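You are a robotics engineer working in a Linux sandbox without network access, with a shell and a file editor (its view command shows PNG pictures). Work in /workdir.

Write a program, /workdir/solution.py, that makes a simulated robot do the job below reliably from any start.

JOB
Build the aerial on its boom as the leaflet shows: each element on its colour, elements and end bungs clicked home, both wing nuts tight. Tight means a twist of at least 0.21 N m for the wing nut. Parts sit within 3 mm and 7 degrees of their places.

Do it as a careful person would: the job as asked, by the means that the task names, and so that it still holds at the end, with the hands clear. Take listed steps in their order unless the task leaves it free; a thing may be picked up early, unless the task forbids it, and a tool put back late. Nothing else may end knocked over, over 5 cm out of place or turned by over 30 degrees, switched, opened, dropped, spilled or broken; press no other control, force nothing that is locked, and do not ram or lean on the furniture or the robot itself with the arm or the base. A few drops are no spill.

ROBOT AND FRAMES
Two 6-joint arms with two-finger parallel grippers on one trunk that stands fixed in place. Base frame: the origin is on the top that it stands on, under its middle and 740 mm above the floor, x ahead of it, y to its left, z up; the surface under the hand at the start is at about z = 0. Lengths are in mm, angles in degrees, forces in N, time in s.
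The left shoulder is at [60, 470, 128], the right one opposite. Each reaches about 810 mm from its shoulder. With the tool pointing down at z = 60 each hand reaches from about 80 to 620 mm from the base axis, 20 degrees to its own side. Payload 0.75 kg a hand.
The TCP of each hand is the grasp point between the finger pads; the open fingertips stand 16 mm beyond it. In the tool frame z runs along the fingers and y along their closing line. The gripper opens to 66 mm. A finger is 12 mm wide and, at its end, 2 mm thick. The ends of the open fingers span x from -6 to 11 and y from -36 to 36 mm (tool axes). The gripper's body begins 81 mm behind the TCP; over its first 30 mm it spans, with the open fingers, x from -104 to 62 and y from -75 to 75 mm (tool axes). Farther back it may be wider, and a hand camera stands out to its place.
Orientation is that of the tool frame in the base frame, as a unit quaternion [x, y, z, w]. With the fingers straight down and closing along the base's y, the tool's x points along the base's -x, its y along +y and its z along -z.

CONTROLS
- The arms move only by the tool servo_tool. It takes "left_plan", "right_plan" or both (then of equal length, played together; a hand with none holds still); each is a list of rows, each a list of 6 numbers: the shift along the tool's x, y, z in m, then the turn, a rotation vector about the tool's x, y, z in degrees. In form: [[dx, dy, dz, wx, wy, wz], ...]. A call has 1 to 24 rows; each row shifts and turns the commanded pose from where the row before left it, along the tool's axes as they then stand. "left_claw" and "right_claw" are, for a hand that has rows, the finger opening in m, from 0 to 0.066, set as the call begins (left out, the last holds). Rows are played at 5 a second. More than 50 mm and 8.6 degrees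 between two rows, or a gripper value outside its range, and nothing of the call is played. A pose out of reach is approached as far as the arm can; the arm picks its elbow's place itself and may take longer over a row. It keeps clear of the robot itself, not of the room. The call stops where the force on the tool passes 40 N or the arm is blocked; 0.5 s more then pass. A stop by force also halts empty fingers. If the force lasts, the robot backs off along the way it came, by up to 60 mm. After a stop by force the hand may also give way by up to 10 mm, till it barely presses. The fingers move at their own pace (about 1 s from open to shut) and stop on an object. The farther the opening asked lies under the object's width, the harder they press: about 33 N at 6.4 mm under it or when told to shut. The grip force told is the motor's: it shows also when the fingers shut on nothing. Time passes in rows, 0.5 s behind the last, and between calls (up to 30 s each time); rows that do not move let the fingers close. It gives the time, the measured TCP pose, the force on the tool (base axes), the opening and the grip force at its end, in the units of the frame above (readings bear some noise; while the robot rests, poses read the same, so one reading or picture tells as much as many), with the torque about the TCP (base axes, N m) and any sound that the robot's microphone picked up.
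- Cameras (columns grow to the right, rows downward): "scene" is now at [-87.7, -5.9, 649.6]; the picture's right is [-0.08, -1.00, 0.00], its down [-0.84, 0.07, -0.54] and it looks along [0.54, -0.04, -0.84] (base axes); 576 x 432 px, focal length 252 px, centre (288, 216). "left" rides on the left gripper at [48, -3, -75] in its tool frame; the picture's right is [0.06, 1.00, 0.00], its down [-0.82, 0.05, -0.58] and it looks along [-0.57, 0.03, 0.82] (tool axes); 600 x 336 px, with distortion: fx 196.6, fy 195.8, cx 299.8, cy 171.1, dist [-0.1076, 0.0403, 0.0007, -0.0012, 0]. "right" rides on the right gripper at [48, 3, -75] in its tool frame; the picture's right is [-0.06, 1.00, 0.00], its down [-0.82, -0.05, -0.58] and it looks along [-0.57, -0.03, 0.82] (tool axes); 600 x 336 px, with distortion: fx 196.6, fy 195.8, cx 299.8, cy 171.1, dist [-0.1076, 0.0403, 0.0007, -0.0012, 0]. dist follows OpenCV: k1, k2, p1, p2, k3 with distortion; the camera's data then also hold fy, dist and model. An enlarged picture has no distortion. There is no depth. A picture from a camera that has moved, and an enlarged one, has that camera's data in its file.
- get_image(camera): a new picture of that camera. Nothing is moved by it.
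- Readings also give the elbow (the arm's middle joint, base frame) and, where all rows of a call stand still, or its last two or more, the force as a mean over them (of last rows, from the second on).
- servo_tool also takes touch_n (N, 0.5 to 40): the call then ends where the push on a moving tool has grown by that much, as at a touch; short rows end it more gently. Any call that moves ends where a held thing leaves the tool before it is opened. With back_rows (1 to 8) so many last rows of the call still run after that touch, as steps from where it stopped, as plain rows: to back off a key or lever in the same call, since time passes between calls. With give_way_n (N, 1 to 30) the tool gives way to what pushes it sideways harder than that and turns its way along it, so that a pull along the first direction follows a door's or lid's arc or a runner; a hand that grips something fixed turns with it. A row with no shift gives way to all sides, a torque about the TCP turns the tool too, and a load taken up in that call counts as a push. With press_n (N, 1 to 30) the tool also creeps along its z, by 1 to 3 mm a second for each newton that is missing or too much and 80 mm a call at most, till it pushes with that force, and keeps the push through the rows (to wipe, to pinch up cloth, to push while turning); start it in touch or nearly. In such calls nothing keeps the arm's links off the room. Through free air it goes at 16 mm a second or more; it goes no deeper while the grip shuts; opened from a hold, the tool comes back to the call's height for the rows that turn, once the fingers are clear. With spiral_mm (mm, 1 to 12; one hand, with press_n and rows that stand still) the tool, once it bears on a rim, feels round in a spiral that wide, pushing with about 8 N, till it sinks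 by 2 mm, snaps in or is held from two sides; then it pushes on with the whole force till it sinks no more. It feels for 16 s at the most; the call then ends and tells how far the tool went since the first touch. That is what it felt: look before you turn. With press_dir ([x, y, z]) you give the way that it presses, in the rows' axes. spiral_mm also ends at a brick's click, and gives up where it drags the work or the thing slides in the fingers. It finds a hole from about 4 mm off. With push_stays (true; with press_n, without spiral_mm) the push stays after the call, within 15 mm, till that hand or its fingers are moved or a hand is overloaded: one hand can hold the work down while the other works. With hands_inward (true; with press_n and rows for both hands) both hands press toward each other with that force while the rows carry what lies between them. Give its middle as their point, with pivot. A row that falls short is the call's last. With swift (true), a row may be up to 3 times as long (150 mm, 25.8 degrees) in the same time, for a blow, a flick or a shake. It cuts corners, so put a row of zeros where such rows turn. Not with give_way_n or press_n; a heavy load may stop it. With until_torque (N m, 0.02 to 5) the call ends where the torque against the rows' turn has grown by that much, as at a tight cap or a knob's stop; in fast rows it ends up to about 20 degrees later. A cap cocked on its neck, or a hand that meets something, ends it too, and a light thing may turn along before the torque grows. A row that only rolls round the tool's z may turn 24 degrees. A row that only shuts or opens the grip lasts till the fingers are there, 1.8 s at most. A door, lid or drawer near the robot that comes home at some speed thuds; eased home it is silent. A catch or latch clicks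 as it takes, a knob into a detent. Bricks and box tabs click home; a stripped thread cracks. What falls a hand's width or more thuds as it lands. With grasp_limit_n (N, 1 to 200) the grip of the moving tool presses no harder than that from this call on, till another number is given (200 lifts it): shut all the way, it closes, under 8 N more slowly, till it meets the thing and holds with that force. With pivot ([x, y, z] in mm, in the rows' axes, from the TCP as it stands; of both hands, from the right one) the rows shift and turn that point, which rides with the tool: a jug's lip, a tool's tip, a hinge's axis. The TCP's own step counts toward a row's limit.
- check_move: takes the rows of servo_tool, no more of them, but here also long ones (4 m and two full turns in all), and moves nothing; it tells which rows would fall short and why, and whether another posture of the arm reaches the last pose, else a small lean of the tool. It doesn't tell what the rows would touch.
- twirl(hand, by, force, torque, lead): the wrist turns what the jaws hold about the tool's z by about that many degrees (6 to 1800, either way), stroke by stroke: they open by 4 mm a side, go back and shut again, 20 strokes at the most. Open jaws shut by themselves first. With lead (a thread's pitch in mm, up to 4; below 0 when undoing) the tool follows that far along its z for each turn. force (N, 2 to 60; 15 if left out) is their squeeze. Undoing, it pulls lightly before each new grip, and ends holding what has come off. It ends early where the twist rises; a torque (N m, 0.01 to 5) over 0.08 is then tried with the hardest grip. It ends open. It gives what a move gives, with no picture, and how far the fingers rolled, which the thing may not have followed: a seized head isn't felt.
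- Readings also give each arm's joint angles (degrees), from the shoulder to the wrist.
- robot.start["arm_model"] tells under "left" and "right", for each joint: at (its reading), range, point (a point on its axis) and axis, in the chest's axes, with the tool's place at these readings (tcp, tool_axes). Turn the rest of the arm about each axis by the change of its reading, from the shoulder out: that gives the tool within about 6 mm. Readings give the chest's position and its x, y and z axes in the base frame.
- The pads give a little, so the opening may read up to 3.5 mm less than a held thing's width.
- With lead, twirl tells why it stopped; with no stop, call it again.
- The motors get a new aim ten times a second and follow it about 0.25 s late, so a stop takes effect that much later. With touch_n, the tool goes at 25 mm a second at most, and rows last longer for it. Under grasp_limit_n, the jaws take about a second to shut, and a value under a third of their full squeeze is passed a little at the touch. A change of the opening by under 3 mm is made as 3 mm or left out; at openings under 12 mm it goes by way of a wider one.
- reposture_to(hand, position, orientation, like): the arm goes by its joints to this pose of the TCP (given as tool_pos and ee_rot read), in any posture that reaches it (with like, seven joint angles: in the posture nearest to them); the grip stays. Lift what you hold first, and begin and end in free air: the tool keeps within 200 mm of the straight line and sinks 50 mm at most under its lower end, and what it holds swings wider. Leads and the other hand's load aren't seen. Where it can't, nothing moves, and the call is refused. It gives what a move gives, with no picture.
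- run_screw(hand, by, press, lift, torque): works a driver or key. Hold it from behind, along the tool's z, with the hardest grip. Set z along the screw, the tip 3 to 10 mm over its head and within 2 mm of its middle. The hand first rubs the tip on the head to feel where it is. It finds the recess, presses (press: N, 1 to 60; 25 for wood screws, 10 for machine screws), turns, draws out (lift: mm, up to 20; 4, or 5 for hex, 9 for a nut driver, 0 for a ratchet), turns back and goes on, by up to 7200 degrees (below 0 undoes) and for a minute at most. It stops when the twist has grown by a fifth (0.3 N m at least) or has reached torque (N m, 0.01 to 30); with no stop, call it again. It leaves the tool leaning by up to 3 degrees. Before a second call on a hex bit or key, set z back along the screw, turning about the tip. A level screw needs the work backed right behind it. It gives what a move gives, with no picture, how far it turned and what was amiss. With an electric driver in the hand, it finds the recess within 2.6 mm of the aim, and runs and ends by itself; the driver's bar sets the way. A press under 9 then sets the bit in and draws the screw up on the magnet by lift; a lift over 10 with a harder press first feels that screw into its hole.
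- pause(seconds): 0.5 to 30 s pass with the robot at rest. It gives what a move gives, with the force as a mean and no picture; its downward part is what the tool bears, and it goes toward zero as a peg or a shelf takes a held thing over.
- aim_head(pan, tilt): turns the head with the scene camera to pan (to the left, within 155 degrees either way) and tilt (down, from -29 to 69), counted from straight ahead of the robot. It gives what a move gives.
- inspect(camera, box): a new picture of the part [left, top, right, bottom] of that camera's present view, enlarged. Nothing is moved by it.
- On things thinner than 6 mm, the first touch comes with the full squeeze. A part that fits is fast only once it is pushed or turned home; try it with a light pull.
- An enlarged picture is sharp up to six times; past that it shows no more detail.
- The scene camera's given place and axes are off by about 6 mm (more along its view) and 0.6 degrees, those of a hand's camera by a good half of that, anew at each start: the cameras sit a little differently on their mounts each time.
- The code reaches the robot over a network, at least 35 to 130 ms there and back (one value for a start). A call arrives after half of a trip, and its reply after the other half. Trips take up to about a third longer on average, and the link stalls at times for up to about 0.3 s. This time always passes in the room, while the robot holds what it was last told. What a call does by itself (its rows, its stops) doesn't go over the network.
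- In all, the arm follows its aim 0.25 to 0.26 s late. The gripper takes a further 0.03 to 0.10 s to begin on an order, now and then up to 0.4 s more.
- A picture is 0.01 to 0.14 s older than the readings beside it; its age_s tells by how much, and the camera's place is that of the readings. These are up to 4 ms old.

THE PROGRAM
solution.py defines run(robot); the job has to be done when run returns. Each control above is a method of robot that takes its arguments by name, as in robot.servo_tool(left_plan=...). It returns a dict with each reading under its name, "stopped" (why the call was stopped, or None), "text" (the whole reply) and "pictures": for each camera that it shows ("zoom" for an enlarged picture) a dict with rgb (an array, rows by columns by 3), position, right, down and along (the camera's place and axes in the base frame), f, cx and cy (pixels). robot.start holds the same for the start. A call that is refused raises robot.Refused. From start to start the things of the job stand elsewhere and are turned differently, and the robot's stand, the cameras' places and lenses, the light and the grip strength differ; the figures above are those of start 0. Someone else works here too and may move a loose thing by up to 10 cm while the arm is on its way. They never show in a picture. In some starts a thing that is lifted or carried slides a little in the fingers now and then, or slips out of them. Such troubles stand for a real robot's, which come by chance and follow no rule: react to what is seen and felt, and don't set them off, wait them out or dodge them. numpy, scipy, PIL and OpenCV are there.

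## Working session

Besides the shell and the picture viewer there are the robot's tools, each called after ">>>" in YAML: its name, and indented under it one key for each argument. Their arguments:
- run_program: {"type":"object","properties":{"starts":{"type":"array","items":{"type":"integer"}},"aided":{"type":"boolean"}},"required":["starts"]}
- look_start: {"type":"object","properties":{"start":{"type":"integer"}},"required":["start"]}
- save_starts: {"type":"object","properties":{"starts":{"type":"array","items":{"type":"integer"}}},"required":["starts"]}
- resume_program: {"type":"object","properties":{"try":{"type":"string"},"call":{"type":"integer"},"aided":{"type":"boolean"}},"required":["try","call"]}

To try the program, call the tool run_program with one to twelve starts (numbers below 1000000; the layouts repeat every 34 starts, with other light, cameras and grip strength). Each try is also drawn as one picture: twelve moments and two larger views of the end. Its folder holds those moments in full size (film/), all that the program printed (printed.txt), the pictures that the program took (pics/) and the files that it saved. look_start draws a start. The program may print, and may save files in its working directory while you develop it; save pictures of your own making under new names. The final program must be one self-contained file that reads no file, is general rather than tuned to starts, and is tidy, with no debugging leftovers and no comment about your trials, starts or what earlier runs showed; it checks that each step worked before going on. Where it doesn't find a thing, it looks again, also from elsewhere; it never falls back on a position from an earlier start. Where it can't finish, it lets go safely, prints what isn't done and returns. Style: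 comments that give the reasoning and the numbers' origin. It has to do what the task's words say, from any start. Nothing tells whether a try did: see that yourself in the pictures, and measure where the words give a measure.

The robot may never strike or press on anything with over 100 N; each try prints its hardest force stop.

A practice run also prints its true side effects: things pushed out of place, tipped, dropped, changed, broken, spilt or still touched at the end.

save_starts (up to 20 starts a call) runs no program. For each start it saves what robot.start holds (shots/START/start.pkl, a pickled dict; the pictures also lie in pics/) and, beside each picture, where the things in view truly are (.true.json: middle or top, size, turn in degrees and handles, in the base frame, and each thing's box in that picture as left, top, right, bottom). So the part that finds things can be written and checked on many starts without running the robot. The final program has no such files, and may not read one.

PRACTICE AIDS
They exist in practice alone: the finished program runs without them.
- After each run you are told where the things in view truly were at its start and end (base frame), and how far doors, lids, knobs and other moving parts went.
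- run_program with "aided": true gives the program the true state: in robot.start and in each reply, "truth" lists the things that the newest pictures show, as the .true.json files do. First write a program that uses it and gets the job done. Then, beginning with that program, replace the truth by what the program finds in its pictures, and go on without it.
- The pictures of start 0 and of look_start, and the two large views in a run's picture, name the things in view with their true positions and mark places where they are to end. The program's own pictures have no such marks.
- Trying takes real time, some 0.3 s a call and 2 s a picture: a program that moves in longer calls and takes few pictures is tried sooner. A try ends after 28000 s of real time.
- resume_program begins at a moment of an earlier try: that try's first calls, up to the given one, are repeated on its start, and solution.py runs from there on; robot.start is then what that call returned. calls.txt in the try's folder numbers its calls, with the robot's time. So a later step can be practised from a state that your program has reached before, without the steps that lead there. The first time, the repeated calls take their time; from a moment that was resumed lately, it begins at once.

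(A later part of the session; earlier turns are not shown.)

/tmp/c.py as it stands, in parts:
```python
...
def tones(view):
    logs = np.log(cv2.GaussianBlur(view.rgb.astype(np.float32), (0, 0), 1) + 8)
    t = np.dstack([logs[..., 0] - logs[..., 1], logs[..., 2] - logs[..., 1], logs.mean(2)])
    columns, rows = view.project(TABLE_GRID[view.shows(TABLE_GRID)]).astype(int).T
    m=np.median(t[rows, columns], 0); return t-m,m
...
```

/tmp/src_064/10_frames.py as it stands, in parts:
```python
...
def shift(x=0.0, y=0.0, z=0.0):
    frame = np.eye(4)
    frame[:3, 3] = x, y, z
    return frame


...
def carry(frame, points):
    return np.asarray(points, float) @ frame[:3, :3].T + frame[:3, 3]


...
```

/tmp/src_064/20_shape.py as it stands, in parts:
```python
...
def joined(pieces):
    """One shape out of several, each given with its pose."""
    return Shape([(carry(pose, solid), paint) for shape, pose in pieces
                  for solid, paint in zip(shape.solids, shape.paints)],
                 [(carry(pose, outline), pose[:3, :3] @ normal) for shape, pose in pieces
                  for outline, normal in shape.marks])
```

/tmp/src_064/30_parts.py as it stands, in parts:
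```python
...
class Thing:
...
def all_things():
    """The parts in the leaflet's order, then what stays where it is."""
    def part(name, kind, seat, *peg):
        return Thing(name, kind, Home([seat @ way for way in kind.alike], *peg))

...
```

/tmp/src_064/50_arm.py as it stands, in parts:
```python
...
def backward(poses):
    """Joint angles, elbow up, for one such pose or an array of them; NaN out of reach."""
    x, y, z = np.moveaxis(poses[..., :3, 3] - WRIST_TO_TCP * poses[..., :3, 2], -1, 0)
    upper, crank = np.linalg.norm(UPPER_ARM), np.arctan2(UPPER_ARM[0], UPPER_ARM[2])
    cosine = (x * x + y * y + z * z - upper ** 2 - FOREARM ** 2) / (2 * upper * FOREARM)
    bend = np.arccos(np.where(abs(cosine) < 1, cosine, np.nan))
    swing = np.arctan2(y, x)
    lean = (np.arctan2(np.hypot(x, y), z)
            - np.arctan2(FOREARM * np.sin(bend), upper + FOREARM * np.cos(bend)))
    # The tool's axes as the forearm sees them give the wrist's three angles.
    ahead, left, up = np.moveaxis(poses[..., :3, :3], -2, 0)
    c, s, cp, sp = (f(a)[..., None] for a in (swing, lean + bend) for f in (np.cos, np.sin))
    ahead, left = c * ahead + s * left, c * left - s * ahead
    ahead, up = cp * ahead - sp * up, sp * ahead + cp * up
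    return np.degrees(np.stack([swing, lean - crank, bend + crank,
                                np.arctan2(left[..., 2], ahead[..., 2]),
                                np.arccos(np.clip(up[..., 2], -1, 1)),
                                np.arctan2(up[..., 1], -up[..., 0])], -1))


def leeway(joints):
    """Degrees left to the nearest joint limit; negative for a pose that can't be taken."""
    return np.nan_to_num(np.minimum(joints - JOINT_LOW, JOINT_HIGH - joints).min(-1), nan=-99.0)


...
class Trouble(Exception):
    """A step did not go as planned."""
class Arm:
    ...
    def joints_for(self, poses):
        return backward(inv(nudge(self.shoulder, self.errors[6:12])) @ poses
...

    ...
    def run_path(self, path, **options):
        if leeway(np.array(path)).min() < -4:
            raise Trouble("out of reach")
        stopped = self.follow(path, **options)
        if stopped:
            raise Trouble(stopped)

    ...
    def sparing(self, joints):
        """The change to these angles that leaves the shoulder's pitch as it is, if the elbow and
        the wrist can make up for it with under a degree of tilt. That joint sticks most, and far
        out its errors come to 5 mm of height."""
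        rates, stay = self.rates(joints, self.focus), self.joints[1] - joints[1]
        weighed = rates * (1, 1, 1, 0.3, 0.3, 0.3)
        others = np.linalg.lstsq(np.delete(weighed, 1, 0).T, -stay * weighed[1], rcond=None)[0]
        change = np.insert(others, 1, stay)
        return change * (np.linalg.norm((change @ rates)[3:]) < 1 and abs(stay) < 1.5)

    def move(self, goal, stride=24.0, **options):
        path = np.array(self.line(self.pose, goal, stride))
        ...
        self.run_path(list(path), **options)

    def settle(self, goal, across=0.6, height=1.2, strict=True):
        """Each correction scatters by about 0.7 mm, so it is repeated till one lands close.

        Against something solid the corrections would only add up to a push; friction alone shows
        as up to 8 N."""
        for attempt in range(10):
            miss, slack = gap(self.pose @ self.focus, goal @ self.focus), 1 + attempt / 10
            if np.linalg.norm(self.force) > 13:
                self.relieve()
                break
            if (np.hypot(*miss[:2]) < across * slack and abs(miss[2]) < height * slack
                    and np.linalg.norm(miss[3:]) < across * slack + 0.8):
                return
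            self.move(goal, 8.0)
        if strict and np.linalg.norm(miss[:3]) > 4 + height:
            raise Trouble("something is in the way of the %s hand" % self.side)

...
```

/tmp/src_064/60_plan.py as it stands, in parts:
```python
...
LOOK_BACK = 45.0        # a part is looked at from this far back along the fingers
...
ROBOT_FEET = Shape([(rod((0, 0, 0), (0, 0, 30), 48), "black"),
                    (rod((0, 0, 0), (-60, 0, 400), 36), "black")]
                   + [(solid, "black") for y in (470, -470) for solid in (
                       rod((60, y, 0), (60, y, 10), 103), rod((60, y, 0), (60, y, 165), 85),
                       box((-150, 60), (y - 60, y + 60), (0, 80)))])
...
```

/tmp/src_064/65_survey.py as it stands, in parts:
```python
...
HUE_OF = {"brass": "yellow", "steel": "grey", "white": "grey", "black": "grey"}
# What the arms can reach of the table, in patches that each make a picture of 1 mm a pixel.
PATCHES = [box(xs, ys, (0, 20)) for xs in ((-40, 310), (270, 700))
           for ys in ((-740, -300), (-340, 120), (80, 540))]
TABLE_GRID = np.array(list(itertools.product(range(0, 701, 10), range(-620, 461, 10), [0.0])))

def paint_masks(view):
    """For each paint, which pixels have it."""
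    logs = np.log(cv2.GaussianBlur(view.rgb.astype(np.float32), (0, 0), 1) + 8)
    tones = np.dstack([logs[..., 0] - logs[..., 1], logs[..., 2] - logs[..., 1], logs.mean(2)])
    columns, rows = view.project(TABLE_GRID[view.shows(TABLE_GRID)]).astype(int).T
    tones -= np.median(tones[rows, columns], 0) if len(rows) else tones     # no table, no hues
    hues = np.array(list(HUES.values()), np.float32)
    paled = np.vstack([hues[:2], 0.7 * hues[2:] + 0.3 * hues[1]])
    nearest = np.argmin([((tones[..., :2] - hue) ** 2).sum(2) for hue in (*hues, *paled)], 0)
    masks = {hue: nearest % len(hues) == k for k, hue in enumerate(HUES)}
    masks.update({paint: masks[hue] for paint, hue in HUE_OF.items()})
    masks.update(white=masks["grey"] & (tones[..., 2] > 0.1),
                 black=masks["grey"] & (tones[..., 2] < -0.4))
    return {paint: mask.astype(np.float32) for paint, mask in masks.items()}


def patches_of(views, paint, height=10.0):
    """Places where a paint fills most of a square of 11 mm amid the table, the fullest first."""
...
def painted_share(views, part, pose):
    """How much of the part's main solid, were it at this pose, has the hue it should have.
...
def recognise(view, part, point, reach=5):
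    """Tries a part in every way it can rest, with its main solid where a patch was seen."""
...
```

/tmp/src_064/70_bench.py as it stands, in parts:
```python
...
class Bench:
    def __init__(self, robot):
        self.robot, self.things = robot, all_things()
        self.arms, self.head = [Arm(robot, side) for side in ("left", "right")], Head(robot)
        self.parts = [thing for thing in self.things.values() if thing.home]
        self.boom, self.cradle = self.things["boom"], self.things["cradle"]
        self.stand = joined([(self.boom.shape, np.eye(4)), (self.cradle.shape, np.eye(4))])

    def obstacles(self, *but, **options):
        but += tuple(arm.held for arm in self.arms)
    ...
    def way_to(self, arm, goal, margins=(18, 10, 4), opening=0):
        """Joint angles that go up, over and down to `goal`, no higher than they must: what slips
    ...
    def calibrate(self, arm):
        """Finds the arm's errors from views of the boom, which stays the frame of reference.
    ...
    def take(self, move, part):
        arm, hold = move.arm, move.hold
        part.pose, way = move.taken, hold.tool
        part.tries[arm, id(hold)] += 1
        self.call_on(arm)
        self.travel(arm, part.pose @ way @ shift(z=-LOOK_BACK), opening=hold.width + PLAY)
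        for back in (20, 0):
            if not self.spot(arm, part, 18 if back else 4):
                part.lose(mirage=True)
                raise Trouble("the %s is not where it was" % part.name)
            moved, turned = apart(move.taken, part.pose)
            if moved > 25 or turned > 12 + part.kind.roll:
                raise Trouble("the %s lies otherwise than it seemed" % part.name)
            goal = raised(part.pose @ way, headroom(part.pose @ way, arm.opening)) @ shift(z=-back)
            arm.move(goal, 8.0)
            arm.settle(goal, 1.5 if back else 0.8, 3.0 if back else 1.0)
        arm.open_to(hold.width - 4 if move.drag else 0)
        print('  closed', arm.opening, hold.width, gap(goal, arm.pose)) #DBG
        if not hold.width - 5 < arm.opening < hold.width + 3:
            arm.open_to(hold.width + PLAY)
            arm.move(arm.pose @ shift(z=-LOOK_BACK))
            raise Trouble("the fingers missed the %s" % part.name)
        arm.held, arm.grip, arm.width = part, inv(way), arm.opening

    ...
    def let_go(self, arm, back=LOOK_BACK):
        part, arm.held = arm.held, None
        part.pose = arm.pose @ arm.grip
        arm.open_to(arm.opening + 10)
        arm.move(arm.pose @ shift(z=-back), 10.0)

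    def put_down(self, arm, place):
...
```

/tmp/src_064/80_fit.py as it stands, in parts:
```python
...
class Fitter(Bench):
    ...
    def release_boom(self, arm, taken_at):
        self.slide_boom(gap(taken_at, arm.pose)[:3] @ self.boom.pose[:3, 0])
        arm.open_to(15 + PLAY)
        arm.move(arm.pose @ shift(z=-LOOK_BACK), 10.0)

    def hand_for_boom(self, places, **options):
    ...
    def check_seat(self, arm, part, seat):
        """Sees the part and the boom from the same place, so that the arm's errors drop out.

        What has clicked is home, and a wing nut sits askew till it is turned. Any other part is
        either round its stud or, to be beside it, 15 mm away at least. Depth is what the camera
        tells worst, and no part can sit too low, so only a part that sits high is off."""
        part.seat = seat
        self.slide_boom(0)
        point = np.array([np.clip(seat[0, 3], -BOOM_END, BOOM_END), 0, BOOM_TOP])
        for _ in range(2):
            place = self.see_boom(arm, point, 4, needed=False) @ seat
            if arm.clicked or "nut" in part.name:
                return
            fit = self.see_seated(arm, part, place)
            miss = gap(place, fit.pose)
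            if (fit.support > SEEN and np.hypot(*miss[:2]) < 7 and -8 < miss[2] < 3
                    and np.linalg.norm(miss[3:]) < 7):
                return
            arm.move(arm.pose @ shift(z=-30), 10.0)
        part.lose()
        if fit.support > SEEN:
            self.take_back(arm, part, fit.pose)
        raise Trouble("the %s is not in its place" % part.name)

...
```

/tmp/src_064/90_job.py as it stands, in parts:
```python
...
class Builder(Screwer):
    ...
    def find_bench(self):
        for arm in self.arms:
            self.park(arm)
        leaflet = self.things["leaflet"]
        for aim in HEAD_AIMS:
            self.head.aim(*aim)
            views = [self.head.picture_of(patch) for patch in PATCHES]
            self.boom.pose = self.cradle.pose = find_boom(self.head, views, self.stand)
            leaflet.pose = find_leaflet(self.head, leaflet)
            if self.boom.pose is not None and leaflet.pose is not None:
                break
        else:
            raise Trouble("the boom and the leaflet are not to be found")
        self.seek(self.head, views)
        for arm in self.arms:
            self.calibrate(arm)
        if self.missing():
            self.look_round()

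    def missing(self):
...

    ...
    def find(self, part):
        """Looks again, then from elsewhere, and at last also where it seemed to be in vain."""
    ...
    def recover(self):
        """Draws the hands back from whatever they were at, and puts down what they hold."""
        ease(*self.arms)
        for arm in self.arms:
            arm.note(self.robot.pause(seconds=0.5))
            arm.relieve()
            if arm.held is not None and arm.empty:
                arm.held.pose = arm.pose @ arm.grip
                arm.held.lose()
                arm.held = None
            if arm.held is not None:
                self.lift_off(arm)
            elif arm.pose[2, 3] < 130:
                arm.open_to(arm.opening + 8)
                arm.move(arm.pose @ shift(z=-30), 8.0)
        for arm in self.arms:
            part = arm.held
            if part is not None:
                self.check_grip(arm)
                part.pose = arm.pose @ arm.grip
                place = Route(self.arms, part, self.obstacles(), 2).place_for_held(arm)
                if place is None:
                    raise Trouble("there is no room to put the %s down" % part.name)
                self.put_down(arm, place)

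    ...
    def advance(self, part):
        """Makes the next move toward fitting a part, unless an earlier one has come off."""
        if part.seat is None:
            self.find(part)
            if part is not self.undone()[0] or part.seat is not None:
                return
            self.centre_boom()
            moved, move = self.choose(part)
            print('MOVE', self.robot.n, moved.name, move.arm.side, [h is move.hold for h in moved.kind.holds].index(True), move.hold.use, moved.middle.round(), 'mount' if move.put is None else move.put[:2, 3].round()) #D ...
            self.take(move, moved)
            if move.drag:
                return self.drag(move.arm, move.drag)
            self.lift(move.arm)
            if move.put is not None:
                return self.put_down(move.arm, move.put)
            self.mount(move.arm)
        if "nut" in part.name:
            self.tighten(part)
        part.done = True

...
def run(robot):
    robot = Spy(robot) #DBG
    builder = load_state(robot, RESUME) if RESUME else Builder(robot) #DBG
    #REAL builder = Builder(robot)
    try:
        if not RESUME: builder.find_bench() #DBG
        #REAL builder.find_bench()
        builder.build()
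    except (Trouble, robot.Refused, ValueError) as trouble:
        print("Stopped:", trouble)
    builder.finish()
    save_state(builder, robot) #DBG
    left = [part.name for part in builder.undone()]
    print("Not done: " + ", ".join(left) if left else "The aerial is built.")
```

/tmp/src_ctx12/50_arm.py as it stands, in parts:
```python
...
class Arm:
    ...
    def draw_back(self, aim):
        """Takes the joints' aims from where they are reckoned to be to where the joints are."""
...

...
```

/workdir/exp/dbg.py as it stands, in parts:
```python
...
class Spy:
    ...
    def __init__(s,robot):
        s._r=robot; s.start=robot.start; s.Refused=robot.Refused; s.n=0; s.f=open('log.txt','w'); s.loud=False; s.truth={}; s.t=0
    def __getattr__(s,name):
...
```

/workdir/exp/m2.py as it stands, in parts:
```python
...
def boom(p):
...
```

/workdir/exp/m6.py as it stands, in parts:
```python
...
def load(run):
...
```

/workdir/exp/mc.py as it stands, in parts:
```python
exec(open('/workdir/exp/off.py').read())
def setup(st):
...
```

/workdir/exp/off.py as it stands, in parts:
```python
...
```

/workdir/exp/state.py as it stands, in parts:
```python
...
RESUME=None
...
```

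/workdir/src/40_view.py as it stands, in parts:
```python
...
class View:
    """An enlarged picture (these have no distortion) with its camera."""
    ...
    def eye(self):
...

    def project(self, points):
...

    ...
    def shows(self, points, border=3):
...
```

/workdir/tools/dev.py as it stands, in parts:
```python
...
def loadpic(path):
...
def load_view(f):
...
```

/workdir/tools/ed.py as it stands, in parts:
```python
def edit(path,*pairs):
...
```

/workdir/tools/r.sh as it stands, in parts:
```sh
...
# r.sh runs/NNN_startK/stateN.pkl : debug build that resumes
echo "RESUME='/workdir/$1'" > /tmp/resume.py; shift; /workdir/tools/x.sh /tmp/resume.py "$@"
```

```bash
cd /workdir; cat tools/x.sh tools/r.sh; cat exp/state.py; cat > /tmp/f.py <<'E'
import sys; sys.path.insert(0,'/workdir/tools')
from ed import edit
edit('src/50_arm.py',
'''    bend = np.arccos(np.where(abs(cosine) < 1, cosine, np.nan))
''','''    # A straight arm may read as up to 1.5 mm longer than it is.
    bend = np.arccos(np.where(abs(cosine) < 1.01, np.clip(cosine, -1, 1), np.nan))
''',
'''        if leeway(np.array(path)).min() < -4:
            raise Trouble("out of reach")
''','''        if leeway(np.array(path)).min() < min(-4, leeway(self.joints)):
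            raise Trouble("out of reach")
''',
'''        return change * (np.linalg.norm((change @ rates)[3:]) < 1 and abs(stay) < 1.5)
''','''        return change * (np.linalg.norm((change @ rates)[3:]) < 1 and abs(stay) < 1.5
                         and leeway(joints + change) > -3)
''',
'''    def settle(self, goal''','''    def draw_back(self, distance):
        """Along the fingers, or as far that way as the arm reaches."""
        goals = [self.pose @ shift(z=-back) for back in np.linspace(0, distance, 7)[1:]]
        goals = list(itertools.takewhile(lambda goal: leeway(self.joints_for(goal)) > -3, goals))
        if goals:
            self.move(goals[-1], 10.0)

    def settle(self, goal''')
edit('src/70_bench.py',
'''            arm.move(arm.pose @ shift(z=-LOOK_BACK))
''','''            arm.draw_back(LOOK_BACK)
''',
'''        arm.move(arm.pose @ shift(z=-back), 10.0)
''','''        arm.draw_back(back)
''')
edit('src/80_fit.py',
'''        arm.move(arm.pose @ shift(z=-LOOK_BACK), 10.0)
''','''        arm.draw_back(LOOK_BACK)
''',
'''            arm.move(arm.pose @ shift(z=-30), 10.0)
''','''            arm.draw_back(30)
''')
edit('src/90_job.py',
'''                arm.move(arm.pose @ shift(z=-30), 8.0)
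''','''                arm.draw_back(30)
''',
'''            self.calibrate(arm)
        if self.missing():
''','''            self.calibrate(arm)
        self.calibrated = True
        if self.missing():
''',
'''        if part.seat is None:
            self.find(part)
''','''        if not self.calibrated:
            self.find_bench()
        if part.seat is None:
            self.find(part)
''',
'''        if not RESUME: builder.find_bench() #DBG
        #REAL builder.find_bench()
''','',
'''    except (Trouble, robot.Refused, ValueError) as trouble:
        print("Stopped:", trouble)''','''    except Trouble as trouble:
        print("Stopped:", trouble)''')
edit('src/70_bench.py',
'''        self.stand = joined([(self.boom.shape, np.eye(4)), (self.cradle.shape, np.eye(4))])
''','''        self.stand = joined([(self.boom.shape, np.eye(4)), (self.cradle.shape, np.eye(4))])
        self.calibrated = False
''')
edit('src/65_survey.py',
'((-40, 310), (270, 700))','((-80, 290), (250, 700))',
'''    logs = np.log(cv2.GaussianBlur(view.rgb.astype(np.float32), (0, 0), 1) + 8)
''','''    smooth = cv2.GaussianBlur(view.rgb.astype(np.float32), (0, 0), 1)
    logs = np.log(smooth + 8)
''',
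'''    masks.update({paint: masks[hue] for paint, hue in HUE_OF.items()})
''','''    # In bright light red, then green, then blue reach the top of their range, which makes orange,
    # yellow and white in turn look like the table. That stays within 0.1 of its own brightness.
    red, green, blue = np.moveaxis((smooth > 240) & (tones[..., 2:] > 0.12), 2, 0)
    masks["orange"] |= red & ~green & (tones[..., 1] < -0.05)
    masks["yellow"] |= green & ~blue & (tones[..., 1] < 0.08)
    masks["grey"] |= green & blue
    masks["table"] &= ~green
    masks.update({paint: masks[hue] for paint, hue in HUE_OF.items()})
''')
E
python3 /tmp/f.py; grep -n "shift(z=-" src/85_nuts.py; cat src/85_nuts.py
```

```text
#!/bin/bash
/workdir/tools/build.sh exp/dbg.py exp/state.py "$@"
#!/bin/bash
# r.sh runs/NNN_startK/stateN.pkl : debug build that resumes
echo "RESUME='/workdir/$1'" > /tmp/resume.py; shift; /workdir/tools/x.sh /tmp/resume.py "$@"

import time as _time
_t0=_time.time()
def tell(robot,*names,cam='scene'):
    r=robot.get_image(camera=cam); tr=r.get('truth') or []; tr=tr['things'] if isinstance(tr,dict) else tr
    for t in tr:
        if any(n in t['name'] for n in names): print('   TRUTH',t['name'],t['centre'],t['yaw'],t.get('tilt'),{k:v for k,v in t.items() if k not in('name','centre','yaw','tilt','box','size')})
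def save_state(b,robot):
    pickle.dump(({k:(t.pose,t.seat) for k,t in b.things.items()},[{k:(v.name if k=='held' and v else v) for k,v in a.__dict__.items() if k!='robot'} for a in b.arms],robot.n,(b.head.error,b.head.lens),
       {k:v for k,v in b.__dict__.items() if k not in('robot','things','arms','head','parts','boom','cradle','stand')}),open('state%d.pkl'%robot.n,'wb'))
    print('STATE',robot.n,'wall %.0f'%(_time.time()-_t0),'cpu %.0f'%_time.process_time(),'sim %.0f'%getattr(robot,'t',0))
def load_state(robot,path):
    T,A,robot.n,H,rest=pickle.load(open(path,'rb'))
    real=Arm.__init__
    def fake(self,robot,side): pass
    Arm.__init__=fake; b=Builder(robot); Arm.__init__=real
    for k,(p,s) in T.items(): b.things[k].pose,b.things[k].seat,b.things[k].done=p,s,s is not None and 'nut' not in k
    for k in DONE: b.things[k].done=True
    b.head.error,b.head.lens=H; b.__dict__.update(rest)
    r=robot.pause(seconds=.5)
    for a,d in zip(b.arms,A):
        a.clicked=False; a.__dict__.update(d); a.robot=robot; a.held=b.things.get(a.held); a.note(r)
    return b
RESUME=None
DONE=()
DEBUG_TROUBLES=6
53:        arm, over = self.arm, tool @ shift(z=-18)
57:        arm.move(tool @ shift(z=-3), 6.0)
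145:            arm.move(arm.pose @ shift(z=-20), 8.0)


# ---------------------------------------------------------------------------------------------
# Wing nuts: the fingertips, one each side of the boss, push the wings round like a fork
# ---------------------------------------------------------------------------------------------

FORK = 19.0             # the opening: 2.7 mm clear of the boss on each side
STROKE = 160.0          # the wrist rolls from this far one way to as far the other
CLEAR = 27.0            # drawn back this far, the fingertips pass 11 mm over the wings
# The twist grows by 0.006 N m a degree once the nut is down. A reading holds 0.03 N m of the
# wrist's friction and 0.04 of noise, so nearly twice the 0.21 that is asked leaves no doubt.
SNUG, TIGHT = 0.12, 0.40


class Fork:
    """A hand that rolls about the axis of its last joint, round a nut on its stud. The other
    joints stay at rest meanwhile, so their friction holds the hand in place.

    Beside the reflector's upright there is no room for that unless the hand leans away."""

    def __init__(self, arm, nut, lean):
        self.arm, self.nut, self.axis = arm, nut, turn(*lean) @ DOWN
        # The lowest corner of a fingertip, 13.6 mm out, stays 2.5 mm over the nut's foot.
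        self.depth = 11 - 2.5 - 13.6 * np.sin(np.radians(np.linalg.norm(lean))) - FINGERTIPS[2]
        self.axis = self.axis @ turn(z=-arm.joints_for(self.pose(0))[5])

    def pose(self, roll, back=0.0):
        """`roll` is the wrist's angle. The hand's axis crosses the nut's at the wings' middle."""
        return (shift(*carry(self.nut.pose, 11 * Z)) @ self.axis @ turn(z=roll)
                @ shift(z=self.depth - back) @ nudge(np.eye(4), self.arm.errors[12:]))

    def fits(self, obstacles):
        return all(obstacles.arm_clear(self.arm, self.pose(roll, back), FORK + 5, 2)
                   for roll in np.linspace(-STROKE, STROKE, 17) for back in (0, CLEAR))

    def entry(self):
        """The first roll at which the fingers come down midway between the wings, 40 degrees
        before they meet them."""
        wings = (inv(self.pose(0)) @ self.nut.pose)[:2, 0]
        return (np.degrees(np.arctan2(wings[1], wings[0])) + STROKE) % 180 - STROKE

    def roll_to(self, end, step, **options):
        """Gives why it was stopped, if it was."""
        angle = end - self.arm.joints[5]
        count = int(abs(angle) / step) + 1
        stopped = self.arm.play([STILL[:5] + [float(angle / count)]] * count + [STILL], **options)
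        if stopped and "force" in stopped:
            raise Trouble(stopped)
        return stopped or ""

    def come_down(self, tool, inward):
        """The shift `inward` is made last, when the fingers are round the boss."""
        arm, over = self.arm, tool @ shift(z=-18)
        self.roll_to(arm.joints_for(tool)[5], 23.0, opening=FORK)
        arm.move(over, 6.0)
        arm.settle(over, 1.0, 3.0)
        arm.move(tool @ shift(z=-3), 6.0)
        arm.move(shift(*inward) @ tool, 6.0)
        arm.settle(shift(*inward) @ tool, 1.0, 1.0)

    def spin(self, inward):
        """One stroke with the fingers apart; True if the nut has come down."""
        self.come_down(self.pose(self.entry()), inward)
        return "torque" in self.roll_to(STROKE, 8.0, until_torque=SNUG)

    def twist(self):
        """About the tool's z it is the last joint's own torque, free of the others' friction."""
        readings = [self.arm.robot.pause(seconds=0.5)[self.arm.side + "_torque"] for _ in range(3)]
        return abs(self.arm.read[:3, 2] @ np.mean(readings, 0))

    def squeeze(self, inward):
        """One stroke with the fingers shut on the boss, since apart they ride up over the wings
        at 0.3 N m. Gives the twist that was reached, or None if the grip failed.

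        The hand now turns about the nut's own axis. Left to itself it would wander enough to lift
        the boom out of its cradle, so it bears down till 4 N of that show in the readings. About
        1 N of it stays till the fingers are open."""
        def turned(angle):
            return axis @ turn(z=-angle) @ inv(axis) @ halfway

        arm, axis, twist, weight = self.arm, shift(*carry(self.nut.pose, 5 * Z)), None, 4
        halfway = self.pose(self.entry() + 50, -1.5) @ shift(-FINGERTIPS[0])
        self.come_down(turned(-30), 0 * Z)
        arm.open_to(0)
        print('   squeezed', arm.opening, gap(turned(-30), arm.pose), arm.force) #DBG
        for angle in (-30, -20, *range(-12, 49, 6)):
            if arm.reply["stopped"] or not 10.5 < arm.opening < 15:     # the boss is 13.6 mm thick
                twist = None
                break
            arm.push(shift(*inward) @ turned(angle), -weight * Z)
            twist, weight = self.twist(), np.clip(weight + (4 - arm.force[2]) / 3, 3, 14)
            print('   twist', angle, round(twist, 2), arm.opening, arm.force, gap(shift(*inward) @ turned(angle), arm.pose), round(weight, 1)) #DBG
            if twist > TIGHT:
                break
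        arm.push(arm.pose, (3 - weight) * Z)
        arm.open_to(FORK + 4)
        ease(arm)
        return twist

    def withdraw(self):
        """Comes off the wings first, lest they lift the boom by their friction, and makes sure of
        its height, lest a finger undo the nut as the wrist rolls back."""
        arm = self.arm
        self.roll_to(arm.joints[5] - 20, 10.0)
        clear = self.pose(arm.joints[5], CLEAR)
        arm.move(clear, 8.0)
        arm.settle(clear, 3.0, 2.5)


class Screwer(Fitter):

    def fork_for(self, nut):
        """The most upright fork that has room, by the nearer arm if it can."""
        nut.pose = self.boom.pose @ nut.seat
        obstacles = self.obstacles(nut, self.boom, above=nut.pose[2, 3] + 4)
        arms = sorted(self.arms, key=lambda arm: apart(arm.shoulder, nut.pose)[0])
        for lean, arm, bearing in itertools.product((0, 12, 16, 20, 25), arms, (0, 30, -30, 180)):
            about = (self.boom.pose @ turn(z=bearing))[:3, 1]
            fork = Fork(arm, nut, -lean * about)
            if np.isfinite(fork.axis).all() and fork.fits(obstacles):
                print('  fork', arm.side, lean, bearing) #DBG
                return fork
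        raise Trouble("no hand has room to turn the %s" % nut.name)

    def see_nut(self, arm, nut):
        """A nut on its stud shows how its wings stand, and where the boom has slid to. It runs
        down from 6 to 12 mm under the tip. The boom can roll 9 degrees in its cradle."""
        for _ in range(2):
            place = shift(nut.seat[0, 3], 0, nut.home.tip - 9 - BOOM_AXIS)
            view = arm.picture_of(carry(nut.pose, box(56, 56, (-5, 25))))
            self.hide_behind(view, arm, nut, self.boom)
            fits = []
            for roll in (0, 9, -9):
                guesses = [self.boom.pose @ shift(z=BOOM_AXIS) @ turn(x=roll) @ place @ turn(z=yaw)
                           for yaw in range(0, 180, 12)]
                fits.append(locate([view], nut.shape, guesses, 8, (3, 3, 2, 1, 1, 8), keep=6))
                if fits[-1].support > 0.6:
                    break
            fit = best(fits)
            debug_view(view, [(nut.shape, fit.pose)], 'nut %.2f' % fit.support); print('  nut', np.array([f.support for f in fits]), carry(inv(self.boom.pose), fit.pose[:3, 3]), 'yaw %.0f' % np.degrees(np.arctan2(fit.pose[1, 0], fit.pose[0, 0])), fit.pose[:2, 2]) #DBG
            if fit.support > SEEN:
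                self.slide_boom((inv(self.boom.pose) @ fit.pose)[0, 3] - nut.seat[0, 3])
                nut.pose = fit.pose
                return
            arm.move(arm.pose @ shift(z=-20), 8.0)
        nut.lose()
        raise Trouble("the %s is not on its stud" % nut.name)

    def tighten(self, nut):
        """Half a turn a stroke; a nut has about six turns to go. Each stroke also draws the loose
        boom toward the middle of its play, or it would wander off. If the boom is left rolled
        over against the posts, up to two more squeezes right it."""
        fork = self.fork_for(nut)
        arm, snug, tight = fork.arm, False, 0
        self.call_on(arm)
        self.travel(arm, fork.pose(0, 45), opening=FORK + 4)
        arm.move(fork.pose(0, CLEAR), 8.0)
        for _ in range(28):
            self.see_nut(arm, nut)
            seen = inv(self.boom.pose) @ nut.pose
            if tight > 2 or tight and abs(seen[1, 2]) < np.sin(np.radians(4)):
                return
            inward = (self.way_to_middle(7.5) / 5
                      - np.clip(carry(seen, 8 * Z)[1], -6, 6) * self.boom.pose[:3, 1])
            if snug:
                twist = fork.squeeze(inward)
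                if twist is not None:
                    snug, tight = twist > SNUG, tight + (twist > TIGHT)
            else:
                snug = fork.spin(inward)
                print('  stroke', arm.joints[5].round(), snug, inward, gap(shift(*inward) @ fork.pose(arm.joints[5]), arm.pose)) #DBG
            fork.withdraw()
        if not tight:
            raise Trouble("the %s does not come tight" % nut.name)
```

```bash
cd /workdir; python3 - <<'E'
import sys; sys.path.insert(0,'/workdir/tools')
from ed import edit
edit('src/85_nuts.py','''            arm.move(arm.pose @ shift(z=-20), 8.0)
''','''            arm.draw_back(20)
''')
E
cat > /tmp/g.py <<'E'
exec(open('/workdir/exp/off.py').read())
import re
new=paint_masks
src=open('/tmp/src_064/65_survey.py').read(); G=dict(globals()); exec(src,G); old=G['paint_masks']
rows=pickle.load(open('/tmp/rows.pkl','rb')); T=all_things()
for name,v in rows.items():
    part=T.get(name) or T['first '+name]; res=[]
    good=[x for x in v if x[1]>.6 and x[0]>.5][:30]; bad=[x for x in v if x[1]<.45 or x[0]<.3][:60]
    for kind,xs in(('true',good),('chance',bad)):
        out=[]
        for sh,s,run,n,_ in xs:
            try: w=load_view(f'runs/{run}/v{n:03d}.pkl')
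            except FileNotFoundError: continue
            rgb=w.rgb.copy(); row=[]
            for gain in ((1,1.25) if kind=='true' else (1,)):
                w.rgb=np.clip(rgb*float(gain),0,255).astype(np.uint8)
                for f in(old,new):
                    w.masks=f(w); row.append((painted_share([w],part,w.pose) or 0)*(1 if kind=='true' else s))
            out.append(row)
        if out: out=np.array(out); print(name,kind,len(out),'min' if kind=='true' else 'max',out.min(0) if kind=='true' else out.max(0),'mean',out.mean(0),flush=True)
d='/workdir/runs/064_start29/pics/'
w=View(loadpic(d+'055_zoom.png')); w.blockers=[(ROBOT_FEET,np.eye(4),0.)]
fit=recognise(w,T['yellow element'],np.array([-23,-170,10.])); print(fit.support,painted_share([w],T['yellow element'],fit.pose))
v=View(loadpic(d+'009_zoom.png')); v.blockers=[(ROBOT_FEET,np.eye(4),0.)]; print(painted_share([v],T['yellow element'],fit.pose),patches_of([v],'yellow'),patches_of([v],'orange'))
E
python3 /tmp/g.py
```

```text
reflector true 14 min [0.85 0.85 0.85 0.85] mean [0.98 0.98 0.98 0.98]
reflector chance 60 max [0.22 0.22] mean [0.04 0.04]
dipole true 17 min [1. 1. 1. 1.] mean [1. 1. 1. 1.]
dipole chance 60 max [0.14 0.14] mean [0.04 0.04]
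red element true 30 min [0.93 0.93 0.93 0.93] mean [0.97 0.97 0.97 0.97]
red element chance 4 max [0.03 0.03] mean [0.01 0.01]
yellow element true 30 min [0.95 0.95 0.95 0.95] mean [0.98 0.98 0.98 0.98]
yellow element chance 22 max [0.27 0.27] mean [0.2 0.2]
green element true 30 min [0.94 0.94 0.94 0.94] mean [0.98 0.98 0.98 0.98]
green element chance 1 max [0.02 0.02] mean [0.02 0.02]
blue element true 30 min [0.94 0.94 0.95 0.95] mean [0.97 0.97 0.97 0.97]
blue element chance 3 max [0.04 0.04] mean [0.01 0.01]
white element true 30 min [1. 1. 1. 1.] mean [1. 1. 1. 1.]
white element chance 8 max [0.07 0.07] mean [0.05 0.05]
cover true 30 min [0.98 0.98 0.03 0.03] mean [0.99 0.99 0.83 0.83]
cover chance 3 max [0. 0.] mean [0. 0.]
block true 30 min [0.94 0.94 0.94 0.94] mean [0.98 0.98 0.99 0.99]
bung true 30 min [1. 1. 1. 1.] mean [1. 1. 1. 1.]
bung chance 60 max [0.39 0.39] mean [0.08 0.08]
nut true 30 min [0.62 0.62 0.62 0.62] mean [0.82 0.82 0.83 0.83]
nut chance 60 max [0.34 0.34] mean [0.08 0.08]
0.6524724677965411 1.0
0.95454544 [array([223.92, -57.99,  10.  ]), array([ -22.18, -183.92,   10.  ])] [array([ 128.29, -132.35,   10.  ])]
```

```bash
cd /workdir; cat > /tmp/g.py <<'E'
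exec(open('/workdir/exp/off.py').read())
rows=pickle.load(open('/tmp/rows.pkl','rb')); T=all_things(); part=T['cover']
def tones(view):
    logs = np.log(cv2.GaussianBlur(view.rgb.astype(np.float32), (0, 0), 1) + 8)
    t = np.dstack([logs[..., 0] - logs[..., 1], logs[..., 2] - logs[..., 1], logs.mean(2)])
    columns, rows = view.project(TABLE_GRID[view.shows(TABLE_GRID)]).astype(int).T
    m=np.median(t[rows, columns], 0); return t-m,np.median(view.rgb[rows,columns],0)
for sh,s,run,n,_ in rows['cover']:
    if s<.6: continue
    w=load_view(f'runs/{run}/v{n:03d}.pkl'); rgb=w.rgb.copy(); line=run
    for gain in (1,1.1,1.25):
        w.rgb=np.clip(rgb*float(gain),0,255).astype(np.uint8); w.masks=None
        x,y=w.project(carry(w.pose,np.array([10,10,21.]))).astype(int); t,m=tones(w)
        sh=painted_share([w],part,w.pose); line+=' | %s %s %s %.2f'%(w.rgb[y,x],m,t[y,x],sh)
    if sh<.9: print(line)
E
python3 /tmp/g.py
```

```text
043_start37 | [255 171 115] [186. 154. 129.] [ 0.2  -0.22  0.1 ] 0.98 | [255 188 126] [204. 169. 141.] [ 0.11 -0.22  0.07] 0.98 | [255 213 143] [232. 192. 161.] [-0.02 -0.22  0.03] 0.32
043_start41 | [250 175 117] [206. 166. 135.] [ 0.14 -0.19  0.03] 0.99 | [255 192 128] [226. 182. 148.] [ 0.07 -0.19  0.01] 0.51 | [255 218 146] [255. 207. 168.] [-0.05 -0.19 -0.03] 0.03
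043_start43 | [254 161  87] [194. 153. 115.] [ 0.22 -0.32  0.01] 0.99 | [255 177  95] [213. 168. 126.] [ 0.14 -0.32 -0.01] 0.99 | [255 201 108] [242. 191. 143.] [ 0.02 -0.32 -0.05] 0.62
047_start37 | [255 172 116] [186. 154. 129.] [ 0.2  -0.21  0.1 ] 0.98 | [255 189 127] [204. 169. 141.] [ 0.1  -0.22  0.07] 0.98 | [255 215 145] [232. 192. 161.] [-0.02 -0.22  0.03] 0.32
047_start41 | [249 178 120] [206. 166. 135.] [ 0.12 -0.18  0.05] 0.99 | [255 195 132] [226. 182. 148.] [ 0.06 -0.17  0.03] 0.45 | [255 222 150] [255. 207. 168.] [-0.06 -0.18 -0.01] 0.03
047_start43 | [254 161  89] [193.5 153.  115. ] [ 0.21 -0.31  0.02] 0.99 | [255 177  97] [212.5 168.  126. ] [ 0.12 -0.31  0.  ] 0.99 | [255 201 111] [241.5 191.  143. ] [ 0.   -0.31 -0.04] 0.69
060_start78 | [255 148  68] [177. 138. 104.] [ 0.3  -0.51  0.  ] 0.99 | [255 162  74] [194. 151. 114.] [ 0.21 -0.52 -0.01] 0.99 | [255 185  85] [221. 172. 130.] [ 0.09 -0.52 -0.03] 0.12
060_start79 | [255 187 105] [210. 179. 141.] [ 0.14 -0.32 -0.01] 0.99 | [255 205 115] [231. 196. 155.] [ 0.05 -0.33 -0.04] 0.99 | [255 233 131] [255. 223. 176.] [-0.04 -0.33 -0.08] 0.14
060_start80 | [255 174 110] [199. 163. 131.] [ 0.19 -0.23  0.04] 0.98 | [255 191 121] [218. 179. 144.] [ 0.1  -0.24  0.01] 0.98 | [255 217 137] [248. 203. 163.] [-0.03 -0.24 -0.03] 0.07
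060_start86 | [255 169  99] [186. 156. 130.] [ 0.23 -0.33  0.04] 1.00 | [255 185 108] [204. 171. 143.] [ 0.14 -0.34  0.01] 1.00 | [255 211 123] [232. 195. 162.] [ 0.02 -0.34 -0.03] 0.40
```

```bash
cd /workdir; python3 - <<'E'
import sys; sys.path.insert(0,'/workdir/tools')
from ed import edit
edit('src/65_survey.py','''    # In bright light red, then green, then blue reach the top of their range, which makes orange,
    # yellow and white in turn look like the table. That stays within 0.1 of its own brightness.
    red, green, blue = np.moveaxis((smooth > 240) & (tones[..., 2:] > 0.12), 2, 0)
    masks["orange"] |= red & ~green & (tones[..., 1] < -0.05)
    masks["yellow"] |= green & ~blue & (tones[..., 1] < 0.08)
    masks["grey"] |= green & blue
    masks["table"] &= ~green
''','''    # In bright light red, then green, then blue reach the top of their range, which would make
    # orange, yellow and white in turn look like the table. Its own green stays under 210.
    red, green, blue = np.moveaxis(smooth > 240, 2, 0)
    masks["orange"] |= red & ~green & (tones[..., 1] < -0.1)
    masks["yellow"] |= green & ~blue & (tones[..., 1] < 0.08)
    masks["grey"] |= green & blue
    masks["table"] &= ~green
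''')
E
python3 /tmp/g.py; cat >> exp/dbg.py <<'E'
import builtins as _b
_trace=open('trace.txt','w')
def print(*a,**k):
    _b.print(*a,**k,file=_trace,flush=True)
    if a and str(a[0]).startswith(('Trying','Stopped','Not done','The aerial','While')): _b.print(*a,'(call %s)'%getattr(_spy[0],'n','?'))
_spy=[None]
E
sed -i 's/        s._r=robot; s.start/        _spy[0]=s; s._r=robot; s.start/' exp/dbg.py; tools/x.sh; python3 -c "
import os; os.chdir('/tmp')
import sys; sys.path.insert(0,'/workdir')
import pickle, solution as S
st=pickle.load(open('/workdir/shots/30/start.pkl','rb'))
class R: start=st
b=S.Builder(R); a=b.arms[1]; print(a.joints)
p=b.way_to(a,S.shift(250,-470,300)@S.DOWN); print(len(p),S.leeway(S.np.array(p))[:4], p[:2])
"
```

```text
2748 solution.py
[ 55.51  47.74  11.23  -0.01 121.86  55.5 ]
25 [8.51 8.8  9.09 9.38] [array([ 55.51,  37.53,  30.81,  -0.01, 112.49,  55.51]), array([ 53.1 ,  34.59,  34.  ,  -0.01, 112.2 ,  53.09])]
```

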